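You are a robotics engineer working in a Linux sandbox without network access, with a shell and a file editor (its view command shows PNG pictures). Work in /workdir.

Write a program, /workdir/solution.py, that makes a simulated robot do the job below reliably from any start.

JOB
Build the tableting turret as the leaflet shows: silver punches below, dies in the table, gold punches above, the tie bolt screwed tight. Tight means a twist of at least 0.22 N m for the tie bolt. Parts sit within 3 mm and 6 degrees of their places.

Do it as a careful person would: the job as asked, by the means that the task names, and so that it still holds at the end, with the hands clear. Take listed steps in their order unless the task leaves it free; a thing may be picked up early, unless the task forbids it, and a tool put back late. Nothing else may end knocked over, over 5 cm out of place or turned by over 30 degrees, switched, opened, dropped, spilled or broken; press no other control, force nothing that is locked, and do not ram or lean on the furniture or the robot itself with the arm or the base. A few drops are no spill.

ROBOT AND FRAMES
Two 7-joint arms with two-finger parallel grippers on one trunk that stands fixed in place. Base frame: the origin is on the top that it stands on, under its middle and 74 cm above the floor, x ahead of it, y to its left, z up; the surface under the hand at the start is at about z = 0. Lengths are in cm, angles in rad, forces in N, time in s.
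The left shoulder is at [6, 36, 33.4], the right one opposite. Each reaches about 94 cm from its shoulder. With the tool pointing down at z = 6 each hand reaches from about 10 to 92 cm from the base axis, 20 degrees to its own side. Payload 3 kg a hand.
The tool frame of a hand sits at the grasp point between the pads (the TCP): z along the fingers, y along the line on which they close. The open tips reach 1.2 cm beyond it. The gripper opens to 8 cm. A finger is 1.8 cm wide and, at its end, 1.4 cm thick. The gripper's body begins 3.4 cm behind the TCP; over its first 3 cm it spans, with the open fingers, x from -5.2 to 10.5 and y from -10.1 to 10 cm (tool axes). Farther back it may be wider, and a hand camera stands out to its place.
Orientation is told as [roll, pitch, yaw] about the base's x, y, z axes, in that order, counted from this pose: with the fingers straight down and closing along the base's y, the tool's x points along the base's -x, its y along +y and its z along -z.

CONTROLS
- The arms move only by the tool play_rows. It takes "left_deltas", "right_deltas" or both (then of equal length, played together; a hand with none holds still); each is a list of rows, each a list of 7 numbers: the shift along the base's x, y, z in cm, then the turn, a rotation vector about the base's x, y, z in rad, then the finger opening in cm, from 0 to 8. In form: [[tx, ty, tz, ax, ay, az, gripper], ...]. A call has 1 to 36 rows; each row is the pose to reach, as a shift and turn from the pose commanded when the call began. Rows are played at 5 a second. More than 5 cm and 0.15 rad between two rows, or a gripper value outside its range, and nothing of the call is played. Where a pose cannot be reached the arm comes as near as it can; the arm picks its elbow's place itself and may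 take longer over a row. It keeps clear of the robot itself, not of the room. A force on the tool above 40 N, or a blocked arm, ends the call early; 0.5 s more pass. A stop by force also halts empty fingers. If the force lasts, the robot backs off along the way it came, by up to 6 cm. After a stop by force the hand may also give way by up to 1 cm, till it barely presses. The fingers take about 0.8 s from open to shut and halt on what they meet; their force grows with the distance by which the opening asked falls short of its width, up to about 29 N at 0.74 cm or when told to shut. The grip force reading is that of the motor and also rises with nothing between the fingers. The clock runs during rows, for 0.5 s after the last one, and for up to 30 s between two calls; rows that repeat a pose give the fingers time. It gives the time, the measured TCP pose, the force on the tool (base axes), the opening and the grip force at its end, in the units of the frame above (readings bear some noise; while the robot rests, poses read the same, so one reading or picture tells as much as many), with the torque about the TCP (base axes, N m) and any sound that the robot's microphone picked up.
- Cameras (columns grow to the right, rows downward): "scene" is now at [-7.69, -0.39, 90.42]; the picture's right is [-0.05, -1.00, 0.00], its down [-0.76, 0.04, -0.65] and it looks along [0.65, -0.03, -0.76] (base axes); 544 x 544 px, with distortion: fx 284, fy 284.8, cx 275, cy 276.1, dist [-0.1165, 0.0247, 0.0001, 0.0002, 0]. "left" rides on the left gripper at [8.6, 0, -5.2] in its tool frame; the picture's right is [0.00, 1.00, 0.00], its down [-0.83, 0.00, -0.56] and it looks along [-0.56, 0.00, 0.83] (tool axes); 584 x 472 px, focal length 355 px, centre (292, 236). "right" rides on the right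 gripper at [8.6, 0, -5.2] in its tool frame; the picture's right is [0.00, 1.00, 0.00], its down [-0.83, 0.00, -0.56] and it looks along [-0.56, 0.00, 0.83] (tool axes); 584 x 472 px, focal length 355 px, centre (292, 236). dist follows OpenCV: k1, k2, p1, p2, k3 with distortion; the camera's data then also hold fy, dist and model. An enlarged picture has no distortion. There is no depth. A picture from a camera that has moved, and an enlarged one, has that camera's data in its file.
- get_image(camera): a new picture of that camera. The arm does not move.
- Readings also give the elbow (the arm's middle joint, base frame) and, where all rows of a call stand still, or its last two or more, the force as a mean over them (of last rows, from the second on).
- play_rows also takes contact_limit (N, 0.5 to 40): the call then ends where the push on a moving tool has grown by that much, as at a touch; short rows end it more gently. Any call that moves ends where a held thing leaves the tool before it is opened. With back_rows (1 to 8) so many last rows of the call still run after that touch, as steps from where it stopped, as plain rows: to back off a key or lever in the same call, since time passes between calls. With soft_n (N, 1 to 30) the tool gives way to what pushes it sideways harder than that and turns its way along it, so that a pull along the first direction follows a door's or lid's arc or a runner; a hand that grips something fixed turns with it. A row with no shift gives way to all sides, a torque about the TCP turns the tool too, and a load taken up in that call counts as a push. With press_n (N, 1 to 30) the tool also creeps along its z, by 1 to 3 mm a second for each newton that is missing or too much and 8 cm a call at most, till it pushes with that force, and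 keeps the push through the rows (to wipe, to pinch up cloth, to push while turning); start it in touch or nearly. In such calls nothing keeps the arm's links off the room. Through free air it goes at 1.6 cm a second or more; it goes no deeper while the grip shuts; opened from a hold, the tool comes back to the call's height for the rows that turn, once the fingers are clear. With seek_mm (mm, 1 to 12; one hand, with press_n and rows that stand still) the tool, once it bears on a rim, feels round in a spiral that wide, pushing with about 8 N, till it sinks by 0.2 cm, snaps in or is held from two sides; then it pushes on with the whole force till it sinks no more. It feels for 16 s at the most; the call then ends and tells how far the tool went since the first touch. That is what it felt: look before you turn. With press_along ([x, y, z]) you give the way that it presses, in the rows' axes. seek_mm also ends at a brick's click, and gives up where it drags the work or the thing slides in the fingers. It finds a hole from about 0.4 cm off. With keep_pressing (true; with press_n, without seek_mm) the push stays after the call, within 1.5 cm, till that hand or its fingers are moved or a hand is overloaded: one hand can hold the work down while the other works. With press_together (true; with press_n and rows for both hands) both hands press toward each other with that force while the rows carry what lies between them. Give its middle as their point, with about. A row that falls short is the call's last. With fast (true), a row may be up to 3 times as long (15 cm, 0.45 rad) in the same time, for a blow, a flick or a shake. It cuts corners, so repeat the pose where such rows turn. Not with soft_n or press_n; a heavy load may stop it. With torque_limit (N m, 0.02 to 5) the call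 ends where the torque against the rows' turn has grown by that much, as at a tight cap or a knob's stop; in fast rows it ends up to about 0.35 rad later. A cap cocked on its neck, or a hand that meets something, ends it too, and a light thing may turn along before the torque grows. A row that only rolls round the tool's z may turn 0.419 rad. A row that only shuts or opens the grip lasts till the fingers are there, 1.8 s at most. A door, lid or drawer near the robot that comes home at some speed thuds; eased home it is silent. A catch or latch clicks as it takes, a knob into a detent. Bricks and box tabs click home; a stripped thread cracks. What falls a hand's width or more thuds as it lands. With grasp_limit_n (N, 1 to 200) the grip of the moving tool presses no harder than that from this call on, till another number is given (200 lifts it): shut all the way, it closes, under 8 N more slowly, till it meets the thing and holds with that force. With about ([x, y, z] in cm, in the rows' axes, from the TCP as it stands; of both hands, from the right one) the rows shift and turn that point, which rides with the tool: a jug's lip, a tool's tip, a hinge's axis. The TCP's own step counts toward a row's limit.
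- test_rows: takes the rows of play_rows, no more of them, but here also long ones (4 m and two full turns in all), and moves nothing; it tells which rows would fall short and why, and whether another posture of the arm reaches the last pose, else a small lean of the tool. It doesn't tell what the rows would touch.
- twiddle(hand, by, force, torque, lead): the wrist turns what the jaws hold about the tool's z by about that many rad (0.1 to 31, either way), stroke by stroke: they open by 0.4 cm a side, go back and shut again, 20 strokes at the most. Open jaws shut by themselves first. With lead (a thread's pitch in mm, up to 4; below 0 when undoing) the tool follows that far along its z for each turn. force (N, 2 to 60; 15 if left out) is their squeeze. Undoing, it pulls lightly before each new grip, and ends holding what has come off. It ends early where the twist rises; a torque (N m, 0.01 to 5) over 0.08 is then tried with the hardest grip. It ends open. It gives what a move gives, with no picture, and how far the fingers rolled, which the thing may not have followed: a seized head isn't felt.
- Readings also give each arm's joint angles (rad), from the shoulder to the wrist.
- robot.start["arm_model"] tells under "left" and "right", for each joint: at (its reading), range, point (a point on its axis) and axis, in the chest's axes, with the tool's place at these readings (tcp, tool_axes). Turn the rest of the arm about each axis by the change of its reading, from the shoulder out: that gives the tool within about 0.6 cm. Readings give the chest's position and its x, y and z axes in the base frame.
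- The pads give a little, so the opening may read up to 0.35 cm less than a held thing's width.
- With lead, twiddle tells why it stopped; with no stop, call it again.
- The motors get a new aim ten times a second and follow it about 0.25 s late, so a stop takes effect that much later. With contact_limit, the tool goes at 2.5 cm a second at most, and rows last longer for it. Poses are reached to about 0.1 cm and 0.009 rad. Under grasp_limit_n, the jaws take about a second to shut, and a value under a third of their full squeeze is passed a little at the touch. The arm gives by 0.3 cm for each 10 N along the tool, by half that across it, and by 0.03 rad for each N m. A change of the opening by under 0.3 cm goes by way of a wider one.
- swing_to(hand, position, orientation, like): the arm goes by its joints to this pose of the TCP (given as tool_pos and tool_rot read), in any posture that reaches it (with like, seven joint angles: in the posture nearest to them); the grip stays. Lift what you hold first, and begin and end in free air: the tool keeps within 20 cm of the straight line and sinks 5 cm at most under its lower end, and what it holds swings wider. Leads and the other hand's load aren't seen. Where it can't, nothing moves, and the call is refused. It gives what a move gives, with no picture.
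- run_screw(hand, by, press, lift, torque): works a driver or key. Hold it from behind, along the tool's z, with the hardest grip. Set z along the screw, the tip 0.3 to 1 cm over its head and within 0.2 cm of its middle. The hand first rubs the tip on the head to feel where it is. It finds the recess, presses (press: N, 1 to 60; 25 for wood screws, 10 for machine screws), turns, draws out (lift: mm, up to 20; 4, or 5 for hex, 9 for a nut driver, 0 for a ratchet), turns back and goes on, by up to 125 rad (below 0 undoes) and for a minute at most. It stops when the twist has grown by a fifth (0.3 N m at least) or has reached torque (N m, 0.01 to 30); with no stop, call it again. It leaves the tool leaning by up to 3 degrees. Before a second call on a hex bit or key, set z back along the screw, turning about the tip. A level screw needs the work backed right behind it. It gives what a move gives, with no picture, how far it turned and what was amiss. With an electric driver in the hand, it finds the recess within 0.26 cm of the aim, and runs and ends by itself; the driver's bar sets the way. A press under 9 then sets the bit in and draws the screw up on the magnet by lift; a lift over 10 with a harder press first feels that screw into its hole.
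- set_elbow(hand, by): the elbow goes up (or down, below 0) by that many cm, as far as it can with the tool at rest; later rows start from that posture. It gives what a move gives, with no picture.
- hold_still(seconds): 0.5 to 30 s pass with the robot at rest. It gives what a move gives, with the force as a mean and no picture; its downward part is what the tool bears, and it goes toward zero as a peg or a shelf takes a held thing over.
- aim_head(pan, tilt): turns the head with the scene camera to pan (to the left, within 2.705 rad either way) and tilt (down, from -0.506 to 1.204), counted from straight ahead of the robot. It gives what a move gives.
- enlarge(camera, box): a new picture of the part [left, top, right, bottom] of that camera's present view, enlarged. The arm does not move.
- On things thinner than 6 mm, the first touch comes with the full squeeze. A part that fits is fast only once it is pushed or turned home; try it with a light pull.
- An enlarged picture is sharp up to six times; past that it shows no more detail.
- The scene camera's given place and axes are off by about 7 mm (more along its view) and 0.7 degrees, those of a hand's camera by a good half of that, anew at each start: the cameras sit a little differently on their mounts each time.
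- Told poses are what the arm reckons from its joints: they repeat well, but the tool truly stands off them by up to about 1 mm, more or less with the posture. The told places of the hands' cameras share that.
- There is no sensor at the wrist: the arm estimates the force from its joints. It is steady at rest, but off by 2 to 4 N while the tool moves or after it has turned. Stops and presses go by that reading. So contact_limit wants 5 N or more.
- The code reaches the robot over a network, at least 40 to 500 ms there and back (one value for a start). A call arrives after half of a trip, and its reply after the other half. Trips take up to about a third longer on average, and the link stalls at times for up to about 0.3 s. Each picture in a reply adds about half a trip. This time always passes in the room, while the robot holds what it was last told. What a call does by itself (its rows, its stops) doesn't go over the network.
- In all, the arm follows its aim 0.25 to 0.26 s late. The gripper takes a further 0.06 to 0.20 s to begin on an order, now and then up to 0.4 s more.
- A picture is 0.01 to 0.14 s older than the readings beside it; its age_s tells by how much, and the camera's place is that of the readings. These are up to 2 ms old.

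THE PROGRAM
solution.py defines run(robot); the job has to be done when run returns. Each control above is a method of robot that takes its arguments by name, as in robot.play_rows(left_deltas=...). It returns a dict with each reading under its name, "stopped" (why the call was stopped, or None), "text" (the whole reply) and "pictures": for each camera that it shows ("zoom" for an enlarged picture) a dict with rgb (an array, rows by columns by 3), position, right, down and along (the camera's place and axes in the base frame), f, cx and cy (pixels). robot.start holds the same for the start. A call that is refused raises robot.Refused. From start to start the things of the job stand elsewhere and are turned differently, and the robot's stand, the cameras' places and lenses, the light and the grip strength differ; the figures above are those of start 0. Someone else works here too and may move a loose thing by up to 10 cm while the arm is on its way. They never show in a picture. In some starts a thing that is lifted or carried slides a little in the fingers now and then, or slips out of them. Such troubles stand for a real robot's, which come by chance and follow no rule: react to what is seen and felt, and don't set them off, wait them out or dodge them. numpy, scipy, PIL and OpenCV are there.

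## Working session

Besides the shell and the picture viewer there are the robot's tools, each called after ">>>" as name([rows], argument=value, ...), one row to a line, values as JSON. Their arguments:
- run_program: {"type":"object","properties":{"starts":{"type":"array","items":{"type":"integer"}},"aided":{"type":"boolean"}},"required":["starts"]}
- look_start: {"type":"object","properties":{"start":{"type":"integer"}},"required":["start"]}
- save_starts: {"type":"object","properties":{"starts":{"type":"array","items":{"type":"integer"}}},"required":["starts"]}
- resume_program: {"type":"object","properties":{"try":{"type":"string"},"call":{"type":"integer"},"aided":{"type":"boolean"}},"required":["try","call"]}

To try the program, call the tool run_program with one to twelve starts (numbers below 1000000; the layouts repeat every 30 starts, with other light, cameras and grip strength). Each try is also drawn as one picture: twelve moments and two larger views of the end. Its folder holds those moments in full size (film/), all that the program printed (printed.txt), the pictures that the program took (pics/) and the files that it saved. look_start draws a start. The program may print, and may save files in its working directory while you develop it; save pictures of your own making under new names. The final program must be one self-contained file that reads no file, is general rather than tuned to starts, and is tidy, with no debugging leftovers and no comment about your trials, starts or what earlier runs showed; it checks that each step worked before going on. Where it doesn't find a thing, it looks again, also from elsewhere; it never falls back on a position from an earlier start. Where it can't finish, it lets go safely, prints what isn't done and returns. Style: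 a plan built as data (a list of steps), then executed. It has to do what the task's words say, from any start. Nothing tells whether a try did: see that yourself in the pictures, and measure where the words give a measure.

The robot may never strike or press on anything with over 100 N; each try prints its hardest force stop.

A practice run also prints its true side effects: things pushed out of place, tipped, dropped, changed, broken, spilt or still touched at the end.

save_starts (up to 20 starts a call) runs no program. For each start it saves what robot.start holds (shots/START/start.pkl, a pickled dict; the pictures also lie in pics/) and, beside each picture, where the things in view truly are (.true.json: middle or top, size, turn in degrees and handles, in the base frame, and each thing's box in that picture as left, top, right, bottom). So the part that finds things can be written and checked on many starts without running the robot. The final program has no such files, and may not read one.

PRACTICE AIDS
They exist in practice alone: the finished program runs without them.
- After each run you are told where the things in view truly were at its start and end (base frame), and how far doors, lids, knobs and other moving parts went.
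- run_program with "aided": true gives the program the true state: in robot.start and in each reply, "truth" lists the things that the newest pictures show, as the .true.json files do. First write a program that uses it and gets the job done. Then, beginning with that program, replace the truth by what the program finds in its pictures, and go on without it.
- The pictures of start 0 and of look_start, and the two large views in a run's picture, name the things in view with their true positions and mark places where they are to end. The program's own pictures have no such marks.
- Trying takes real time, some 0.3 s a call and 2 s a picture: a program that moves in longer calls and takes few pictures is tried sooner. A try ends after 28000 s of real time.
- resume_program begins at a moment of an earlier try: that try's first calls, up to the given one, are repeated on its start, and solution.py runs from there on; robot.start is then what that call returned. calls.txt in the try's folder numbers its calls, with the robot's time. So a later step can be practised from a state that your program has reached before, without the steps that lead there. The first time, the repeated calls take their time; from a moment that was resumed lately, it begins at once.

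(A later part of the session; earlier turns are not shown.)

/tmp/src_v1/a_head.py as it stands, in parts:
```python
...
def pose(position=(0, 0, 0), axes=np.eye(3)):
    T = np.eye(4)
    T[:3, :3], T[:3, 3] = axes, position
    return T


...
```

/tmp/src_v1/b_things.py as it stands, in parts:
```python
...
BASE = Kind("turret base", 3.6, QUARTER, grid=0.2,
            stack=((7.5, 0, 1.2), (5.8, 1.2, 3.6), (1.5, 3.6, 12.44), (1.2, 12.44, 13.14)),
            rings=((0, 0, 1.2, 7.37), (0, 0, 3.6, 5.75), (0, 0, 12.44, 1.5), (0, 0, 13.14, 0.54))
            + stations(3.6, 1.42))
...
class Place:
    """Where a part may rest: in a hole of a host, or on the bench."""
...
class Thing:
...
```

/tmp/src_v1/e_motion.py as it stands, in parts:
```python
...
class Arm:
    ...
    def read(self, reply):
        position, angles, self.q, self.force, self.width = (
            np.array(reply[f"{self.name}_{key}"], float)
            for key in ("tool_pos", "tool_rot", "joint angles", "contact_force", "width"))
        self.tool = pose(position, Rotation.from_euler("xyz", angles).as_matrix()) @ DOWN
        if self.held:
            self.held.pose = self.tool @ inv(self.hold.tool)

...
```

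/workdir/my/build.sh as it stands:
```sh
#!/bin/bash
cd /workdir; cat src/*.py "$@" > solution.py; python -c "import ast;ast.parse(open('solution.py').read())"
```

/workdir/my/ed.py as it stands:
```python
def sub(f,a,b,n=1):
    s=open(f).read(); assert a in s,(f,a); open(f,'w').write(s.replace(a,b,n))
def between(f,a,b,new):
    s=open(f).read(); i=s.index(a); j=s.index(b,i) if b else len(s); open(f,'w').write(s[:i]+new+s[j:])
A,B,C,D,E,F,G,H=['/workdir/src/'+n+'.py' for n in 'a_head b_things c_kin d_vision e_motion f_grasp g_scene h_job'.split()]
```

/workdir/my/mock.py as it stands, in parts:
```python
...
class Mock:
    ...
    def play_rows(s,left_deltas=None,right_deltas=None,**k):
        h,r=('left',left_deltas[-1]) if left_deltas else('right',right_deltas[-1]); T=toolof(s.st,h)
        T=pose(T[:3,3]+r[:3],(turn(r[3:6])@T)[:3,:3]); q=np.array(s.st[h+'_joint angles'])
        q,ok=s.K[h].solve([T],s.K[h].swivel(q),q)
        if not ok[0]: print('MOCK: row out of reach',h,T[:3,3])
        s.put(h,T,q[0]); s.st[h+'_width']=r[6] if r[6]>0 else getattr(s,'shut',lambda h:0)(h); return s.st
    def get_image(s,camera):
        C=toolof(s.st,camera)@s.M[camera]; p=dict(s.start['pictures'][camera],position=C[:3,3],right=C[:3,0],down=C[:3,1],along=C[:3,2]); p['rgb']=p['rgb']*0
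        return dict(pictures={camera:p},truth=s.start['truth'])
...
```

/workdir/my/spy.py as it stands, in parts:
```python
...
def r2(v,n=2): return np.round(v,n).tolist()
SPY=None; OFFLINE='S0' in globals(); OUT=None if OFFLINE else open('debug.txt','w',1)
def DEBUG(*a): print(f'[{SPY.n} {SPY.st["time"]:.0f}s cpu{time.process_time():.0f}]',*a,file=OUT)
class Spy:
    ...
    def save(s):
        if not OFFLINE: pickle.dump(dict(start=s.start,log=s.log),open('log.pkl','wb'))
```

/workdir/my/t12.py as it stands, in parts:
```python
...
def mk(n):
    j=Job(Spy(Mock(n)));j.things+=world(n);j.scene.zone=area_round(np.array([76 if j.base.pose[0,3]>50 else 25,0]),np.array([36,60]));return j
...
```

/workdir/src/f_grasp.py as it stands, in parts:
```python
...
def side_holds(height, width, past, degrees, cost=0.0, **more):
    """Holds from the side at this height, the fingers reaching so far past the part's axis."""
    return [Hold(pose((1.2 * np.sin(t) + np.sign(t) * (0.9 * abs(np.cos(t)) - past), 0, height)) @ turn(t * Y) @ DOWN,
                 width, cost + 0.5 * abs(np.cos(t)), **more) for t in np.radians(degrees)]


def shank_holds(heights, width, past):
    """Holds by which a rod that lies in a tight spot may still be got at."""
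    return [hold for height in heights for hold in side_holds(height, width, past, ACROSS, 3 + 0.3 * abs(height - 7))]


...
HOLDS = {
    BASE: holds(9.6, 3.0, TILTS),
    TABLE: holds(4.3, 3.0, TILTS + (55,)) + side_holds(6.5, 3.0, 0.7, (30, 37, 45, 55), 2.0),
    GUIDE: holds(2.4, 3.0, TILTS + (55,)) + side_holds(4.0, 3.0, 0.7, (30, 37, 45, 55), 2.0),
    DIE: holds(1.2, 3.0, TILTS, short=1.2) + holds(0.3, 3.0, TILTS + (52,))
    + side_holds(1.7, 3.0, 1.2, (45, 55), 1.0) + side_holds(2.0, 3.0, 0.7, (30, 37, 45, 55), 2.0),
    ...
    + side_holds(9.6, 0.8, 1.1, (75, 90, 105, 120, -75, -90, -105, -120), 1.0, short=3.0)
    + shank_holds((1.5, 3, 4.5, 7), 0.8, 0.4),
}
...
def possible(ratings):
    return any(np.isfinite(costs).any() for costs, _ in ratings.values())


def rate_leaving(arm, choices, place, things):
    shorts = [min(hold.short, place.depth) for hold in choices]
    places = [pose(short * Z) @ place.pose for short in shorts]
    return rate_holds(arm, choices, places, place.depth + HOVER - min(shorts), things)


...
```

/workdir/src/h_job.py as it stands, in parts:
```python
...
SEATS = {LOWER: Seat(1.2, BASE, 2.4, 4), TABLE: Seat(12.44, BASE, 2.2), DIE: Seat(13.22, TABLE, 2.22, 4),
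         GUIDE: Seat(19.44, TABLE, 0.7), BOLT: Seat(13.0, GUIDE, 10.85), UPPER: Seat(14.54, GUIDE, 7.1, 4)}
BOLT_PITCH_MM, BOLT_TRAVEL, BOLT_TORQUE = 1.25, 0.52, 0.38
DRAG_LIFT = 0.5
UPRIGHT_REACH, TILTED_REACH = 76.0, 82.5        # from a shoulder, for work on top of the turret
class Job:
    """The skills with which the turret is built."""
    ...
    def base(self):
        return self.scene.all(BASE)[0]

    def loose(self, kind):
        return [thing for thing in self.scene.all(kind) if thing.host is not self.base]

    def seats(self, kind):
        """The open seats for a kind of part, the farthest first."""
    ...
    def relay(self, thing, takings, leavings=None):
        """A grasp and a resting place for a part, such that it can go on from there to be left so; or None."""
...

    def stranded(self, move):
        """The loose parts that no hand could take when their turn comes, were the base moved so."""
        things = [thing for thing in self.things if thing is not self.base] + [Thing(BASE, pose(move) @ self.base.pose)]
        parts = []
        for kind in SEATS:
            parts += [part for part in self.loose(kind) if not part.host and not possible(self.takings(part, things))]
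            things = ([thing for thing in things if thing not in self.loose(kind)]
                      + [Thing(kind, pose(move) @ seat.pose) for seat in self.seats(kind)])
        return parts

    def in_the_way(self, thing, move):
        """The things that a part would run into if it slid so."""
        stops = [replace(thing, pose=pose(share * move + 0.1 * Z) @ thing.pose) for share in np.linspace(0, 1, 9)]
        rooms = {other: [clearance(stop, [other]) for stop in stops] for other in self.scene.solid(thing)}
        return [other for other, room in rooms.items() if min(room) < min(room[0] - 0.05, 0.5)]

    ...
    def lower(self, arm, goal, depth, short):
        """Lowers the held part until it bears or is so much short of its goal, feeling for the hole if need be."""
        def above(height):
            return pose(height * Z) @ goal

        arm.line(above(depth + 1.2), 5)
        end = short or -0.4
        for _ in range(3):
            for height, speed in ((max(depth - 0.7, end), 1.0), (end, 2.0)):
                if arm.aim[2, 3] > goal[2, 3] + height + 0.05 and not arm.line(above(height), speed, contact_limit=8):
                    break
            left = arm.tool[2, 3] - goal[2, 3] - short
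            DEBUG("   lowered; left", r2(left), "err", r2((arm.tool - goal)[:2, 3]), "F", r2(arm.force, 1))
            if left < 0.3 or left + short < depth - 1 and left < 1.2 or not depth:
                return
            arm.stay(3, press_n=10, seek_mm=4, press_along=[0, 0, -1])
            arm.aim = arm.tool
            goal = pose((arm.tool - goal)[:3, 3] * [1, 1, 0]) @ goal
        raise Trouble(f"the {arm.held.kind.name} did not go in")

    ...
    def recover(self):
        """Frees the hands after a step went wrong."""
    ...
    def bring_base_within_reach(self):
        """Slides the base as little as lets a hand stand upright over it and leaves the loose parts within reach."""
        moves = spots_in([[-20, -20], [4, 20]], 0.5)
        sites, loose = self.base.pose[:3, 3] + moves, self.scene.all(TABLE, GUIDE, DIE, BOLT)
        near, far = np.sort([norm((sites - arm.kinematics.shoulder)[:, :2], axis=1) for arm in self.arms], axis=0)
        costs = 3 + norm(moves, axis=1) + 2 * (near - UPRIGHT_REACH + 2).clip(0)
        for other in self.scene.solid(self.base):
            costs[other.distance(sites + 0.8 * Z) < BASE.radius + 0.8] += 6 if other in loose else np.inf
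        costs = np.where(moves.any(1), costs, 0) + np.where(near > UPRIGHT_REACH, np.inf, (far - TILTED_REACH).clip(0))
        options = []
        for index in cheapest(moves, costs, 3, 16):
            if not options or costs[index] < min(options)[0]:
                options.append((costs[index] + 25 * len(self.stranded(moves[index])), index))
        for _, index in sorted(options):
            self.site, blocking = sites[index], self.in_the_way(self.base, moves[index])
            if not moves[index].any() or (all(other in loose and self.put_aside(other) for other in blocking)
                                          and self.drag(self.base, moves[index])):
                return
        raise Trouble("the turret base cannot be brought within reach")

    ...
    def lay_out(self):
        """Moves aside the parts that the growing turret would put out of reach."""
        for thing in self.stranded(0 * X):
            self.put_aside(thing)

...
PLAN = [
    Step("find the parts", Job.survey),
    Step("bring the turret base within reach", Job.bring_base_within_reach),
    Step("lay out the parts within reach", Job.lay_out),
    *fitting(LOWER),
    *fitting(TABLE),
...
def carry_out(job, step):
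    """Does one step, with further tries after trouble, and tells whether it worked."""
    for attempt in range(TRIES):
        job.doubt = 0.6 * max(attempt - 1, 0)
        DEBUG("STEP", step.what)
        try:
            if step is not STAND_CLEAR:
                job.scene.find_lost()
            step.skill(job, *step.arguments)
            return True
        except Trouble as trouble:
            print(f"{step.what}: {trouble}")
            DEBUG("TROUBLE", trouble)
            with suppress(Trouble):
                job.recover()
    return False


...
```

```bash
cd /workdir && export OMP_NUM_THREADS=1 OPENBLAS_NUM_THREADS=1 && python - <<'E'
exec(open('my/ed.py').read())
sub(H,'DRAG_LIFT = 0.5','DRAG_LIFT, NUDGE = 0.5, 6.0')
between(H,'    def stranded','    def in_the_way','''    def foresee(self, move):
        """With the base moved so: the parts that no hand could take in their turn, and the seats that want a relay."""
        things = [thing for thing in self.things if thing is not self.base] + [Thing(BASE, pose(move) @ self.base.pose)]
        stranded, remote = [], []
        for kind in SEATS:
            takings = {part: self.takings(part, things) for part in self.loose(kind) if not part.host}
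            takers = [arm for arm in self.arms if any(possible({arm: rating[arm]}) for rating in takings.values())]
            stranded += [part for part in takings if not possible(takings[part])]
            things = [thing for thing in things if thing not in self.loose(kind)]
            for seat in self.seats(kind):
                seat = Place(pose(move) @ seat.pose, None, seat.depth)
                if takers and not possible({arm: rate_leaving(arm, HOLDS[kind], seat, things) for arm in takers}):
                    remote.append(seat)
                things.append(Thing(kind, seat.pose))
        return stranded, remote

''')
sub(H,'''                options.append((costs[index] + 25 * len(self.stranded(moves[index])), index))
''','''                stranded, remote = self.foresee(moves[index])
                DEBUG("site", r2(moves[index]), r2(costs[index]), [t.kind.name for t in stranded], len(remote))
                options.append((costs[index] + 8 * len(stranded) + 8 * len(remote), index))
''')
sub(H,'self.stranded(0 * X):','self.foresee(0 * X)[0]:')
E
(python my/rehearse.py 4 0 8 > /tmp/r1.txt &  python my/rehearse.py 10 20 > /tmp/r2.txt; wait); cat /tmp/r1.txt /tmp/r2.txt; grep site /tmp/reh{0,4,8,10,20}.txt
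```

```text
== 4 fit the tie bolt: no tie bolt can be taken to its seat
fit the tie bolt: no tie bolt can be taken to its seat
Not done: fit the tie bolt; screw the tie bolt tight; fit upper punch 1 of 4; fit upper punch 2 of 4; fit upper punch 3 of 4; fit upper punch 4 of 4
    ['drag [-2.0, -0.5]'] 144 calls 56 s tbL0(0.7) lpL15(0.8) lpL0(0.3) lpL15(0.9) lpR0(0.9) dtR55(5.3) rdR0(1.2) rdR15(1.5) rdR45(3.4) rdR45(3.3) pgL15(1.9)
== 0 The turret is built.
    ['drag [-6.0, -3.0]'] 211 calls 52 s tbL15(1.0) lpL15(0.7) lpL15(0.8) lpL15(0.9) lpR0(0.9) dtR0(0.7) rdR0(1.1) rdR0(1.3) rdR15(1.3) rdR45(2.8) pgL0(1.2) tbL90(3.6) upR15(1.0) upR0(0.4) upR0(0.6) upR0(0.7)
== 8 The turret is built.
    ['drag [-3.0, 4.0]'] 230 calls 68 s tbL0(0.7) lpL0(0.5) lpL15(0.9) lpR0(1.0) lpR0(0.7) dtR0(0.4) rdL0(3.1) rdR15(2.8) rdR15(1.7) rdR30(1.9) pgL15(1.5) tbL105(6.0) tbL75(2.4) upL15(1.2) upL0(0.8) upL0(0.7) upL0(0.7)
== 10 The turret is built.
    ['drag nudge [45.42, -35.05, 0.0] [0.99, -0.11, 0.0] 0.07'] 223 calls 134 s lpL0(0.8) lpL0(0.6) lpL0(0.8) lpL0(0.9) dtL15(1.0) rdL0(1.9) rdL15(2.2) rdR30(2.4) rdR30(2.8) pgL15(2.5) tbR120(5.0) tbR75(1.2) upL0(0.6) upL0(0.8) upL0(0.8) upL15(1.5)
== 20 The turret is built.
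    ['drag [-12.5, -5.5]'] 230 calls 57 s dtR0(1.2) rdR15(1.3) tbR30(1.0) lpR0(0.6) lpR0(0.7) lpR0(0.6) lpR0(0.6) dtR0(0.9) rdR0(0.9) rdR0(1.0) rdR0(1.1) rdR15(1.6) pgL15(1.4) tbL75(3.0) upR15(1.1) upR0(0.5) upR0(0.7) upR0(0.5)
/tmp/reh0.txt:[0 0s cpu61] site [-5.5, 3.0, 0.0] 9.28 [] 1
/tmp/reh0.txt:[0 0s cpu67] site [-6.0, -3.0, 0.0] 9.72 [] 0
/tmp/reh4.txt:[0 0s cpu4] site [-2.0, -0.5, 0.0] 5.07 ['tie bolt'] 0
/tmp/reh4.txt:[0 0s cpu7] site [-1.0, -3.5, 0.0] 6.64 ['die table', 'tie bolt'] 0
/tmp/reh4.txt:[0 0s cpu11] site [-4.0, -3.0, 0.0] 8.0 ['tie bolt'] 0
/tmp/reh4.txt:[0 0s cpu15] site [-2.0, 2.5, 0.0] 8.94 ['tie bolt'] 0
/tmp/reh4.txt:[0 0s cpu19] site [-1.5, -6.5, 0.0] 9.67 ['die table', 'tie bolt'] 0
/tmp/reh4.txt:[0 0s cpu24] site [-2.0, 5.5, 0.0] 9.77 ['tie bolt'] 1
/tmp/reh4.txt:[0 0s cpu28] site [-1.5, 8.5, 0.0] 11.63 ['tie bolt'] 1
/tmp/reh8.txt:[0 0s cpu113] site [-3.5, -2.5, 0.0] 7.3 ['tie bolt'] 0
/tmp/reh8.txt:[0 0s cpu119] site [-3.0, 4.0, 0.0] 8.04 [] 0
/tmp/reh10.txt:[0 0s cpu12] site [0.0, 0.0, 0.0] 0.0 ['tie bolt'] 0
/tmp/reh10.txt:[0 0s cpu23] site [-3.0, 0.0, 0.0] 6.0 ['tie bolt'] 0
/tmp/reh10.txt:[0 0s cpu33] site [0.0, -3.0, 0.0] 6.0 ['tie bolt'] 0
/tmp/reh10.txt:[0 0s cpu40] site [0.0, 3.0, 0.0] 6.0 ['tie bolt'] 0
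/tmp/reh10.txt:[0 0s cpu48] site [3.0, 0.0, 0.0] 6.0 ['tie bolt'] 0
/tmp/reh10.txt:[0 0s cpu57] site [-3.0, -3.0, 0.0] 7.24 ['tie bolt'] 0
/tmp/reh10.txt:[0 0s cpu65] site [-3.0, 3.0, 0.0] 7.24 ['tie bolt'] 0
/tmp/reh20.txt:[0 0s cpu137] site [-12.5, -5.5, 0.0] 22.76 [] 0
```

```bash
cd /workdir && python - <<'E'
exec(open('my/ed.py').read())
sub(F,'''    + shank_holds((1.5, 3, 4.5, 7), 0.8, 0.4),''','''    + side_holds(13.3, 3.5, 0.8, (30, 45, 60, -45), 3.0) + shank_holds((1.5, 3, 4.5, 7), 0.8, 0.4),''')
E
export OMP_NUM_THREADS=1 OPENBLAS_NUM_THREADS=1; (python my/rehearse.py 4 2 5 7 9 12 15 16 > /tmp/r1.txt 2>&1 &); for n in 2 7 13; do sed -n '/fit upper punch 1/,$p' runs/019_start$n/debug.txt | grep -E 'take|seen|held|lowered|rest|host' | cut -d']' -f2- | cut -c1-150; done; python - <<'E'
import pickle
D=pickle.load(open('/workdir/runs/019_start13/log.pkl','rb'))
r=[r for k,a,r in D['log'] if k=='get_image'][-1]
for t in r['truth'][:3]: print(t)
print([ (k,'truth' in r) for k,a,r in D['log'][-8:]])
E
```

```text
 take upper punch [61.4, 7.6, 7.5] right cost 1.01 w 2.5 tilt 15
    seen 0.86 moved [-0.15, 0.23, -0.0] ('off', [-0.02, 0.29, -0.03], 'tilt', 0)
    held ('off', [-0.24, -0.04, -0.02], 'tilt', 0) w 2.46 F [-0.1, 1.0, -3.1]
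    host 0.59 0.96 moved [-0.01, -0.02, 0.0] ('off', [0.03, -0.09, 0.04], 'tilt', 0, 'yaw', np.float64(-0.7))
    lowered; left 0.68 err [-0.02, 0.05] F [-3.1, 0.8, -3.1]
    rest 0.92 moved [0.0, 0.04, 0.11] ('off', [0.06, -0.15, 0.01], 'tilt', 0)
 take upper punch [61.7, 13.1, 7.5] right cost 0.33 w 1.9 tilt 0
    seen 0.93 moved [-0.2, 0.03, -0.0] ('off', [-0.04, 0.08, -0.03], 'tilt', 0)
    held ('off', [-0.04, 0.01, 0.01], 'tilt', 0) w 1.85 F [-0.9, 2.5, -4.0]
    host 0.53 0.98 moved [0.03, 0.02, 0.0] ('off', [0.06, -0.08, 0.04], 'tilt', 0, 'yaw', np.float64(-0.4))
    lowered; left -0.03 err [-0.02, 0.05] F [-1.5, 0.6, 0.3]
    rest 0.95 moved [-0.01, -0.0, -0.03] ('off', [0.02, -0.1, 0.01], 'tilt', 0)
 take upper punch [61.2, 2.0, 7.5] right cost 0.72 w 1.9 tilt 0
    seen 0.93 moved [0.02, -0.13, -0.0] ('off', [0.11, -0.1, -0.03], 'tilt', 0)
    held ('off', [-0.01, 0.21, 0.02], 'tilt', 0) w 1.85 F [1.9, 0.5, -5.7]
    host 0.44 0.83 moved [-0.02, -0.02, -0.0] ('off', [0.04, -0.09, 0.04], 'tilt', 0, 'yaw', np.float64(0.1))
    lowered; left 0.84 err [-0.02, 0.06] F [0.8, 1.0, -1.4]
    rest 0.87 moved [0.03, 0.01, 0.53] ('off', [-0.06, 0.02, -0.79], 'tilt', 2)
    rest 0.81 moved [0.03, -0.0, 0.54] ('off', [-0.06, 0.02, -0.79], 'tilt', 2)
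 TROUBLE the upper punch did not come to rest at its place
 take upper punch [57.6, 8.7, 7.5] left cost 1.1 w 2.5 tilt 15
    seen 0.91 moved [0.05, -0.01, -0.0] ('off', [-0.03, -0.05, -0.03], 'tilt', 0)
    held ('off', [0.0, 0.19, 0.05], 'tilt', 0) w 2.46 F [2.2, -0.2, -3.5]
    host 0.58 0.98 moved [0.02, -0.01, 0.0] ('off', [-0.06, 0.03, 0.04], 'tilt', 0, 'yaw', np.float64(-1.0))
    lowered; left 0.0 err [0.03, -0.01] F [-1.2, -0.4, 2.9]
    rest 0.94 moved [0.01, 0.01, -0.09] ('off', [-0.03, -0.05, 0.01], 'tilt', 0)
 take upper punch [59.4, 3.4, 7.5] left cost 1.08 w 1.9 tilt 0
    seen 0.93 moved [0.06, -0.02, -0.0] ('off', [0.03, 0.01, -0.03], 'tilt', 0)
    held ('off', [0.03, 0.07, 0.05], 'tilt', 0) w 1.86 F [1.2, -0.9, -4.4]
    host 0.56 1.0 moved [-0.03, 0.04, 0.0] ('off', [-0.09, 0.07, 0.04], 'tilt', 0, 'yaw', np.float64(0.9))
    lowered; left -0.04 err [0.03, -0.0] F [-0.1, -0.3, 2.5]
    rest 0.92 moved [-0.04, -0.01, 0.03] ('off', [0.06, 0.06, 0.01], 'tilt', 0)
 take upper punch [61.1, -1.8, 7.5] left cost 0.54 w 1.9 tilt 0
    seen 0.95 moved [0.08, 0.0, -0.0] ('off', [0.09, 0.01, -0.03], 'tilt', 0)
    held ('off', [-0.01, 0.07, 0.03], 'tilt', 1) w 1.86 F [2.0, 0.5, -3.9]
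    host 0.53 1.0 moved [0.04, -0.04, 0.0] ('off', [-0.05, 0.03, 0.04], 'tilt', 0, 'yaw', np.float64(0.3))
    lowered; left -0.06 err [0.02, 0.03] F [1.3, 0.7, 3.4]
    rest 0.94 moved [0.05, 0.01, -0.02] ('off', [-0.06, -0.06, 0.01], 'tilt', 0)
 take upper punch [55.9, 13.9, 7.5] left cost 0.53 w 1.9 tilt 0
    seen 0.94 moved [-0.02, -0.02, -0.0] ('off', [-0.04, -0.04, -0.03], 'tilt', 0)
    held ('off', [-0.03, 0.09, 0.04], 'tilt', 0) w 1.86 F [0.1, 0.6, -3.2]
    host 0.35 0.69 moved [0.0, 0.02, -0.0] ('off', [-0.05, 0.05, 0.04], 'tilt', 0, 'yaw', np.float64(0.9))
    lowered; left -0.02 err [0.03, 0.01] F [-1.3, 1.8, 3.9]
    rest 0.94 moved [-0.0, 0.02, 0.01] ('off', [-0.05, -0.1, 0.01], 'tilt', 0)
 STEP take the hands clear
 take upper punch [44.5, -9.8, 7.5] right cost 0.57 w 1.9 tilt 0
    seen 0.93 moved [0.03, 0.1, -0.0] ('off', [0.05, 0.08, -0.03], 'tilt', 0)
    held ('off', [-0.09, 0.0, -0.02], 'tilt', 0) w 1.85 F [2.4, 0.5, -5.6]
    host 0.61 1.0 moved [0.04, 0.01, 0.0] ('off', [0.17, -0.01, 0.04], 'tilt', 0, 'yaw', np.float64(0.2))
    lowered; left 0.74 err [-0.05, 0.02] F [-1.4, 0.4, -3.3]
    rest 0.97 moved [-0.0, 0.01, 0.08] ('off', [0.15, 0.0, 0.01], 'tilt', 0)
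 take upper punch [44.1, -15.3, 7.5] right cost 0.65 w 1.9 tilt 0
    seen 0.95 moved [-0.01, 0.13, -0.0] ('off', [0.01, 0.09, -0.03], 'tilt', 0)
    held ('off', [0.01, 0.11, -0.02], 'tilt', 0) w 1.85 F [0.7, 1.3, -3.0]
    host 0.51 0.99 moved [-0.04, 0.0, 0.0] ('off', [0.03, -0.01, 0.04], 'tilt', 0, 'yaw', np.float64(-1.0))
    lowered; left -0.03 err [-0.05, 0.05] F [-1.2, -1.0, -2.3]
    rest 0.94 moved [-0.06, 0.01, 0.05] ('off', [0.2, -0.04, 0.01], 'tilt', 0)
 take upper punch [45.3, 1.2, 7.5] right cost 1.13 w 2.5 tilt 0
    seen 0.93 moved [0.04, 0.07, -0.0] ('off', [0.07, 0.12, -0.03], 'tilt', 0)
    held ('off', [0.03, 0.09, 0.06], 'tilt', 0) w 2.46 F [0.5, 2.6, -3.6]
    host 0.51 0.98 moved [-0.02, -0.04, 0.0] ('off', [0.02, -0.05, 0.04], 'tilt', 0, 'yaw', np.float64(0.5))
    lowered; left -0.03 err [-0.03, 0.08] F [-0.4, 0.6, -2.7]
    rest 0.95 moved [0.01, 0.01, 0.08] ('off', [0.05, -0.03, 0.01], 'tilt', 0)
 take upper punch [44.9, -4.3, 7.5] right cost 1.3 w 2.5 tilt 0
    seen 0.94 moved [-0.05, 0.07, -0.0] ('off', [-0.0, 0.14, -0.03], 'tilt', 0)
    held ('off', [-0.07, 0.11, -0.03], 'tilt', 0) w 2.48 F [0.9, 0.8, -3.3]
    host 0.35 0.67 moved [0.04, 0.05, 0.0] ('off', [0.05, 0.0, 0.04], 'tilt', 0, 'yaw', np.float64(-0.5))
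    lowered; left 0.67 err [0.0, -0.04] F [0.5, -0.4, -4.4]
    rest 0.91 moved [-0.01, -0.02, 0.07] ('off', [0.18, 0.03, 0.01], 'tilt', 0)
 STEP take the hands clear
{'name': 'turret base', 'centre': [26.0, -2.9, 6.6], 'size': [15.0, 15.0, 13.1], 'yaw': -95.0, 'tilt': 0, 'foot_top_z': [0.0, 13.1]}
{'name': 'die table', 'centre': [26.1, -2.9, 16.3], 'size': [11.6, 11.6, 7.7], 'yaw': -95.0, 'tilt': 0, 'foot_top_z': [12.4, 20.1]}
{'name': 'punch guide', 'centre': [26.1, -2.9, 21.6], 'size': [10.8, 10.8, 4.4], 'yaw': 84.0, 'tilt': 0, 'foot_top_z': [19.4, 23.8]}
[('get_image', True), ('play_rows', True), ('play_rows', True), ('play_rows', True), ('play_rows', True), ('play_rows', True), ('get_image', True), ('swing_to', True)]
```

```bash
cd /workdir && grep -E 'lowered' runs/019_start2/debug.txt | tail -3;  grep -E 'lowered' runs/019_start13/debug.txt | tail -4; grep -h -B1 -A2 'seek\|felt\|first touch' runs/019_start*/debug.txt | cut -c1-330 | head -30; cat > solution.py <<'E'
import numpy as np
def run(robot):
    def show(r): print(r['right_tool_pos'],r['right_contact_force'],r['right_moment'],r['right_width'],r['stopped'],[l for l in r['text'].split('\n') if l and not l.startswith(('left','right','time','chest','head'))])
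    show(robot.start)
    show(robot.play_rows(right_deltas=[[0]*7]*3,press_n=10,seek_mm=3,press_along=[0,0,-1]))
    r=robot.get_image(camera='right'); print([t for t in r['truth'] if t['centre'][2]>12 and t['name']!='lower punch'])
E
```

```text
[249 582s cpu162]    lowered; left 0.68 err [-0.02, 0.05] F [-3.1, 0.8, -3.1]
[264 608s cpu166]    lowered; left -0.03 err [-0.02, 0.05] F [-1.5, 0.6, 0.3]
[280 640s cpu169]    lowered; left 0.84 err [-0.02, 0.06] F [0.8, 1.0, -1.4]
[250 623s cpu170]    lowered; left 0.74 err [-0.05, 0.02] F [-1.4, 0.4, -3.3]
[265 652s cpu173]    lowered; left -0.03 err [-0.05, 0.05] F [-1.2, -1.0, -2.3]
[281 682s cpu177]    lowered; left -0.03 err [-0.03, 0.08] F [-0.4, 0.6, -2.7]
[297 709s cpu179]    lowered; left 0.67 err [0.0, -0.04] F [0.5, -0.4, -4.4]
[186 379s cpu157]    lowered; left 2.82 err [-0.0, 0.08] F [0.1, 0.1, -0.4]
[187 386s cpu157]     # play_rows ['the right tool went since the first touch: [-0.05, -0.02, -1.11]', 'stopped in row 3 (right hand): it sank and bears again, or is held from two sides; the commanded pose is now the measured one']
[187 386s cpu157]    lowered; left -0.2 err [0.0, 0.0] F [-0.4, -1.0, 0.9]
[190 388s cpu157]    rest 0.95 moved [-0.01, -0.0, -0.03] ('off', [-0.01, 0.12, 0.03], 'tilt', 0)
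--
[190 349s cpu151]    lowered; left 0.83 err [-0.04, 0.03] F [0.7, 0.2, -1.5]
[191 359s cpu151]     # play_rows ['the right tool went since the first touch: [-0.09, -0.18, 0.0]', 'stopped in row 3 (right hand): it sank and bears again, or is held from two sides; the commanded pose is now the measured one']
[191 359s cpu151]    lowered; left -0.22 err [0.0, 0.0] F [1.6, 1.6, 0.3]
[194 362s cpu151]    rest 1.0 moved [-0.01, -0.02, 0.15] ('off', [-0.02, 0.1, 0.03], 'tilt', 0)
--
[207 385s cpu152]    lowered; left 0.54 err [-0.02, -0.07] F [1.8, -1.2, -3.2]
[208 388s cpu152]     # play_rows ['the left tool went since the first touch: [-0.03, -0.13, -0.57]', 'stopped in row 3 (left hand): it sank and bears again, or is held from two sides; the commanded pose is now the measured one']
[209 389s cpu152]    lowered; left -0.03 err [-0.01, 0.02] F [-1.5, -0.1, 3.0]
[212 392s cpu152]    rest 0.95 moved [-0.02, 0.04, -0.08] ('off', [0.1, -0.03, 0.04], 'tilt', 0, 'yaw', np.float64(0.4))
--
[194 418s cpu154]    lowered; left 0.99 err [0.05, 0.0] F [0.6, -0.8, 0.0]
[195 424s cpu154]     # play_rows ['the right tool went since the first touch: [-0.12, -0.31, -1.15]', 'stopped in row 3 (right hand): it sank and bears again, or is held from two sides; the commanded pose is now the measured one']
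[195 424s cpu154]    lowered; left -0.19 err [0.0, 0.0] F [1.2, 0.9, 0.8]
[198 427s cpu154]    rest 0.92 moved [-0.0, -0.0, -0.07] ('off', [-0.11, 0.05, 0.03], 'tilt', 0)
```

>>> resume_program(try="019_start2", call=280, aided=true)

```text
start 2: the program ran to its end; ended at 646 s after 2 calls; force stops 0; side effects: tt high1 is still touched; picture: runs/022_start2/film.png
truly, at the start (base frame, cm): turret base middle [77.4, -1.1, 6.6], turned 99.0 degrees; die table middle [75.5, -18.6, 3.9], turned 105.0 degrees; punch guide middle [86.2, 23.6, 2.2], turned 95.0 degrees; lower punch middle [60.2, -31.2, 7.5], turned 82.0 degrees; ring die middle [88.6, -13.1, 1.1], turned -167.0 degrees; upper punch middle [60.9, -3.5, 7.5], turned 88.0 degrees; lower punch middle [61.0, -25.8, 7.5], turned 82.0 degrees; ring die middle [86.7, -36.1, 1.1], turned -91.0 degrees; upper punch middle [61.1, 2.0, 7.5], turned 88.0 degrees; lower punch middle [61.8, -20.3, 7.5], turned 82.0 degrees; ring die middle [73.9, -36.6, 1.5], turned -60.0 degrees; upper punch middle [61.3, 7.5, 7.5], turned 88.0 degrees; lower punch middle [62.5, -14.9, 7.5], turned 82.0 degrees; ring die middle [51.3, -37.1, 1.1], turned -132.0 degrees; upper punch middle [61.5, 13.0, 7.5], turned 88.0 degrees; tie bolt middle [59.0, 33.4, 1.2], turned -2.0 degrees
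truly, at the end (base frame, cm): turret base middle [72.3, -3.7, 6.6], turned 101.0 degrees; die table middle [72.3, -3.7, 16.3], turned 102.0 degrees; punch guide middle [72.3, -3.6, 21.6], turned 12.0 degrees; lower punch middle [68.5, -4.4, 7.9], turned 83.0 degrees; ring die middle [68.6, -4.4, 14.3], turned -172.0 degrees; upper punch middle [60.9, -3.5, 7.5], turned 88.0 degrees; lower punch middle [73.0, -7.3, 7.9], turned 72.0 degrees; ring die middle [71.6, 0.1, 14.3], turned -141.0 degrees; upper punch middle [71.6, 0.1, 21.2], turned -110.0 degrees; lower punch middle [71.6, 0.1, 7.9], turned 132.0 degrees; upper punch middle [76.0, -2.9, 21.2], turned -176.0 degrees; lower punch middle [76.1, -2.9, 7.9], turned 102.0 degrees; upper punch middle [73.1, -7.3, 21.2], turned 46.0 degrees; tie bolt middle [72.3, -3.7, 19.3], turned 2.0 degrees; grey punch block middle [61.3, 7.5, 2.7], turned 88.0 degrees; turret leaflet middle [41.7, -7.4, 13.3], turned 89.0 degrees
[71.53, 0.09, 26.65] [0.8, 1.0, -1.4] [-0.06, 0.14, 0.03] 1.85 stopped in row 17 (right hand): the force on the tool changed by as much as was asked; the commanded pose now lies on the row's line, as far along as the tool got ["stopped in row 17 (right hand): the force on the tool changed by as much as was asked; the commanded pose now lies on the row's line, as far along as the tool got"]
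[71.58, 0.32, 25.77] [0.0, -0.5, -1.3] [-0.04, 0.06, -0.08] 1.85 stopped in row 3 (right hand): it sank and bears again, or is held from two sides; the commanded pose is now the measured one ['the right tool went since the first touch: [0.03, 0.25, -0.88]', 'stopped in row 3 (right hand): it sank and bears again, or is held from two sides; the commanded pose is now the measured one']
[{'name': 'die table', 'centre': [72.3, -3.7, 16.3], 'size': [11.6, 11.6, 7.7], 'yaw': 102.0, 'tilt': 0, 'foot_top_z': [12.4, 20.1]}, {'name': 'punch guide', 'centre': [72.3, -3.6, 21.6], 'size': [10.8, 10.8, 4.4], 'yaw': 12.0, 'tilt': 0, 'foot_top_z': [19.4, 23.8]}, {'name': 'ring die', 'centre': [68.6, -4.4, 14.3], 'size': [3.0, 3.0, 2.2], 'yaw': -172.0, 'tilt': 0, 'foot_top_z': [13.2, 15.4]}, {'name': 'ring die', 'centre': [71.6, 0.1, 14.3], 'size': [3.0, 3.0, 2.2], 'yaw': -141.0, 'tilt': 0, 'foot_top_z': [13.2, 15.4]}, {'name': 'upper punch', 'centre': [71.6, 0.1, 21.2], 'size': [2.5, 2.5, 13.3], 'yaw': -110.0, 'tilt': 0, 'foot_top_z': [14.5, 27.8]}, {'name': 'ring die', 'centre': [76.0, -2.9, 14.3], 'size': [3.0, 3.0, 2.2], 'yaw': -32.0, 'tilt': 0, 'foot_top_z': [13.2, 15.4]}, {'name': 'upper punch', 'centre': [76.0, -2.9, 21.2], 'size': [2.5, 2.5, 13.3], 'yaw': -176.0, 'tilt': 0, 'foot_top_z': [14.5, 27.8]}, {'name': 'ring die', 'centre': [73.1, -7.3, 14.3], 'size': [3.0, 3.0, 2.2], 'yaw': 165.0, 'tilt': 0, 'foot_top_z': [13.2, 15.4]}, {'name': 'upper punch', 'centre': [73.1, -7.3, 21.2], 'size': [2.5, 2.5, 13.3], 'yaw': 46.0, 'tilt': 0, 'foot_top_z': [14.5, 27.8]}, {'name': 'tie bolt', 'centre': [72.3, -3.7, 19.3], 'size': [3.6, 3.6, 13.7], 'yaw': 2.0, 'tilt': 0, 'foot_top_z': [12.5, 26.2]}]
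```

```bash
cd /workdir && python - <<'E'
exec(open('my/ed.py').read())
sub(H,'if left < 0.3 or left + short < depth - 1 and left < 1.2 or not depth:','if left < 0.3 or not depth:')
sub(H,'''        DEBUG("STEP", step.what)''','''        DEBUG("STEP", step.what, keep(job, step))''')
sub(H,'''            DEBUG("TROUBLE", trouble)''','''            DEBUG("TROUBLE", trouble, keep(job, step))''')
E
cat >> my/spy.py <<'E'
import io,zlib,base64
class Keeper(pickle.Pickler):
    def persistent_id(s,o):
        if isinstance(o,Spy): return 'SPY'
        if isinstance(o,Kind): return [k for k,v in globals().items() if v is o][0]
        if isinstance(o,type) and globals().get(o.__name__) is o and o is not Rotation: return o.__name__
class Loader(pickle.Unpickler):
    def persistent_load(s,k): return globals()[k]
STATES={}
def keep(job,step):
    f=io.BytesIO(); Keeper(f).dump((job,step.what)); STATES.setdefault(SPY.n,zlib.compress(f.getvalue())); return ''
def restore(b): return Loader(io.BytesIO(zlib.decompress(b))).load()
E
sed -i "s/pickle.dump(dict(start=s.start,log=s.log),open('log.pkl','wb'))/pickle.dump(dict(start=s.start,log=s.log),open('log.pkl','wb')); pickle.dump(STATES,open('states.pkl','wb'))/" my/spy.py
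cat > my/dev.py <<'E'


def run(robot,real=run):
    R=Spy(robot)
    try:
        if 'RESUME' in globals():
            global Job,PLAN
            R.n=RESUME[0]; job,what=restore(base64.b64decode(RESUME[1])); PLAN=PLAN[[s.what for s in PLAN].index(what):][:RESUME[2]]
            DEBUG("calibrated",0,[(a.lens.error * [1, 1, 1, 100, 100, 100, 100]).round(2).tolist() for a in job.arms])
            with suppress(Trouble): job.recover()
            Job.__init__=lambda s,r:s.__dict__.update(job.__dict__)
        real(R)
    except SystemExit as e: print('EXIT',e)
    finally: R.save()
E
cat > my/resume.py <<'E'
# resume.py run call [steps] [extra files]: builds a solution.py that goes on from a kept state
import sys,pickle,base64,os
S=pickle.load(open(f'/workdir/runs/{sys.argv[1]}/states.pkl','rb'));n=int(sys.argv[2])
open('/tmp/res.py','w').write(f'\nRESUME={(n,base64.b64encode(S[n]),int(sys.argv[3]) if len(sys.argv)>3 else 99)!r}\n')
os.system('/workdir/my/build.sh my/spy.py /tmp/res.py my/dev.py '+' '.join(sys.argv[4:]))
E
my/build.sh my/spy.py my/dev.py; cat /tmp/r1.txt; du -sh runs runs/019_start13/*; df -h /workdir | tail -1
```

```text
== 4 The turret is built.
    ['drag [-2.0, -0.5]'] 216 calls 42 s tbL0(0.7) lpL15(0.8) lpL0(0.3) lpL15(0.9) lpR0(0.9) dtR55(5.3) rdR0(1.2) rdR15(1.5) rdR45(3.4) rdR45(3.3) pgL15(1.9) tbL45(4.8) upR15(1.1) upR0(0.5) upR0(0.8) upR0(0.7)
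== 2 The turret is built.
    ['drag [-4.5, -3.0]'] 210 calls 44 s tbR0(0.9) lpR0(0.7) lpR0(0.7) lpR0(0.6) lpR0(0.6) dtR0(0.3) rdR0(1.0) rdR15(1.4) rdR0(1.5) rdR45(3.2) pgL15(1.5) tbL75(1.2) upR15(1.1) upR0(0.4) upR0(0.9) upR0(0.7)
== 5 The turret is built.
    ['drag [-6.0, -3.5]'] 208 calls 47 s tbL15(1.0) lpL15(0.7) lpL0(0.3) lpL15(0.8) lpR0(0.9) dtR15(0.8) rdR0(1.0) rdR0(1.2) rdR15(1.6) rdR30(2.6) pgL15(1.4) tbL75(1.3) upR0(0.5) upR15(1.2) upR0(0.6) upR0(0.6)
== 7 The turret is built.
    ['drag [-4.0, 3.0]'] 216 calls 50 s tbL0(0.8) lpL0(0.4) lpL0(0.6) lpL15(0.9) lpR0(1.0) dtR0(0.4) rdL0(2.0) rdR0(1.8) rdR15(1.4) rdR15(1.4) pgL0(1.0) tbL75(1.2) upL15(1.2) upL0(1.2) upL0(0.7) upL0(0.6)
== 9 The turret is built.
    ['drag [-9.0, -4.0]'] 205 calls 45 s tbR15(1.2) lpR0(0.5) lpR0(0.7) lpR0(0.7) lpR0(0.7) dtR0(0.3) rdR0(0.9) rdR0(1.3) rdR0(1.2) rdR15(1.5) pgL15(1.3) tbL75(1.1) upR15(1.1) upR0(0.4) upR15(1.2) upR0(0.5)
== 12 The turret is built.
    ['drag [-4.0, -1.5]'] 204 calls 49 s tbR0(0.7) lpR0(0.7) lpR0(0.7) lpR0(0.6) lpR0(0.6) dtR0(0.3) rdR0(1.1) rdR0(1.1) rdR0(1.2) rdR15(1.4) pgL15(1.5) tbL30(1.7) upR15(1.1) upR0(0.4) upR0(0.7) upL0(1.1)
== 15 The turret is built.
    ['drag [-5.0, -2.0]'] 206 calls 52 s tbL15(0.9) lpL15(0.7) lpL0(0.3) lpR0(0.9) lpR0(0.5) dtR0(0.4) rdR0(1.1) rdR0(1.3) rdR0(1.4) rdR15(1.3) pgL15(1.3) tbL90(2.5) upR15(1.1) upR0(0.5) upR0(0.6) upR0(0.9)
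== 16 The turret is built.
    ['drag [-3.5, 1.5]'] 211 calls 46 s tbL0(0.6) lpL0(0.4) lpL0(0.4) lpL15(0.9) lpR0(1.0) dtR30(1.2) rdL0(1.6) rdR0(1.6) rdR15(1.7) rdR30(2.3) pgL0(0.9) tbL75(1.5) upL15(1.3) upL0(0.9) upL0(0.7) upL0(0.6)
969M	runs
/dev/vda        252G  2.5G   79G   4% /
```

```bash
cd /workdir && export OMP_NUM_THREADS=1 OPENBLAS_NUM_THREADS=1; python - <<'E'
exec(open('my/t12.py').read())
j=mk(4);keep(j,PLAN[2]);b=STATES[0];print(len(b));k,w=restore(b);print(w,k.base.pose[:3,3],k.arms[0].things is k.things)
E
sleep 200; cat /tmp/r1.txt
```

```text
5029
lay out the parts within reach [74.5 -3.   0. ] True
== 4 The turret is built.
    ['drag [-2.0, -0.5]'] 216 calls 42 s tbL0(0.7) lpL15(0.8) lpL0(0.3) lpL15(0.9) lpR0(0.9) dtR55(5.3) rdR0(1.2) rdR15(1.5) rdR45(3.4) rdR45(3.3) pgL15(1.9) tbL45(4.8) upR15(1.1) upR0(0.5) upR0(0.8) upR0(0.7)
== 2 The turret is built.
    ['drag [-4.5, -3.0]'] 210 calls 44 s tbR0(0.9) lpR0(0.7) lpR0(0.7) lpR0(0.6) lpR0(0.6) dtR0(0.3) rdR0(1.0) rdR15(1.4) rdR0(1.5) rdR45(3.2) pgL15(1.5) tbL75(1.2) upR15(1.1) upR0(0.4) upR0(0.9) upR0(0.7)
== 5 The turret is built.
    ['drag [-6.0, -3.5]'] 208 calls 47 s tbL15(1.0) lpL15(0.7) lpL0(0.3) lpL15(0.8) lpR0(0.9) dtR15(0.8) rdR0(1.0) rdR0(1.2) rdR15(1.6) rdR30(2.6) pgL15(1.4) tbL75(1.3) upR0(0.5) upR15(1.2) upR0(0.6) upR0(0.6)
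== 7 The turret is built.
    ['drag [-4.0, 3.0]'] 216 calls 50 s tbL0(0.8) lpL0(0.4) lpL0(0.6) lpL15(0.9) lpR0(1.0) dtR0(0.4) rdL0(2.0) rdR0(1.8) rdR15(1.4) rdR15(1.4) pgL0(1.0) tbL75(1.2) upL15(1.2) upL0(1.2) upL0(0.7) upL0(0.6)
== 9 The turret is built.
    ['drag [-9.0, -4.0]'] 205 calls 45 s tbR15(1.2) lpR0(0.5) lpR0(0.7) lpR0(0.7) lpR0(0.7) dtR0(0.3) rdR0(0.9) rdR0(1.3) rdR0(1.2) rdR15(1.5) pgL15(1.3) tbL75(1.1) upR15(1.1) upR0(0.4) upR15(1.2) upR0(0.5)
== 12 The turret is built.
    ['drag [-4.0, -1.5]'] 204 calls 49 s tbR0(0.7) lpR0(0.7) lpR0(0.7) lpR0(0.6) lpR0(0.6) dtR0(0.3) rdR0(1.1) rdR0(1.1) rdR0(1.2) rdR15(1.4) pgL15(1.5) tbL30(1.7) upR15(1.1) upR0(0.4) upR0(0.7) upL0(1.1)
== 15 The turret is built.
    ['drag [-5.0, -2.0]'] 206 calls 52 s tbL15(0.9) lpL15(0.7) lpL0(0.3) lpR0(0.9) lpR0(0.5) dtR0(0.4) rdR0(1.1) rdR0(1.3) rdR0(1.4) rdR15(1.3) pgL15(1.3) tbL90(2.5) upR15(1.1) upR0(0.5) upR0(0.6) upR0(0.9)
== 16 The turret is built.
    ['drag [-3.5, 1.5]'] 211 calls 46 s tbL0(0.6) lpL0(0.4) lpL0(0.4) lpL15(0.9) lpR0(1.0) dtR30(1.2) rdL0(1.6) rdR0(1.6) rdR15(1.7) rdR30(2.3) pgL0(0.9) tbL75(1.5) upL15(1.3) upL0(0.9) upL0(0.7) upL0(0.6)
```

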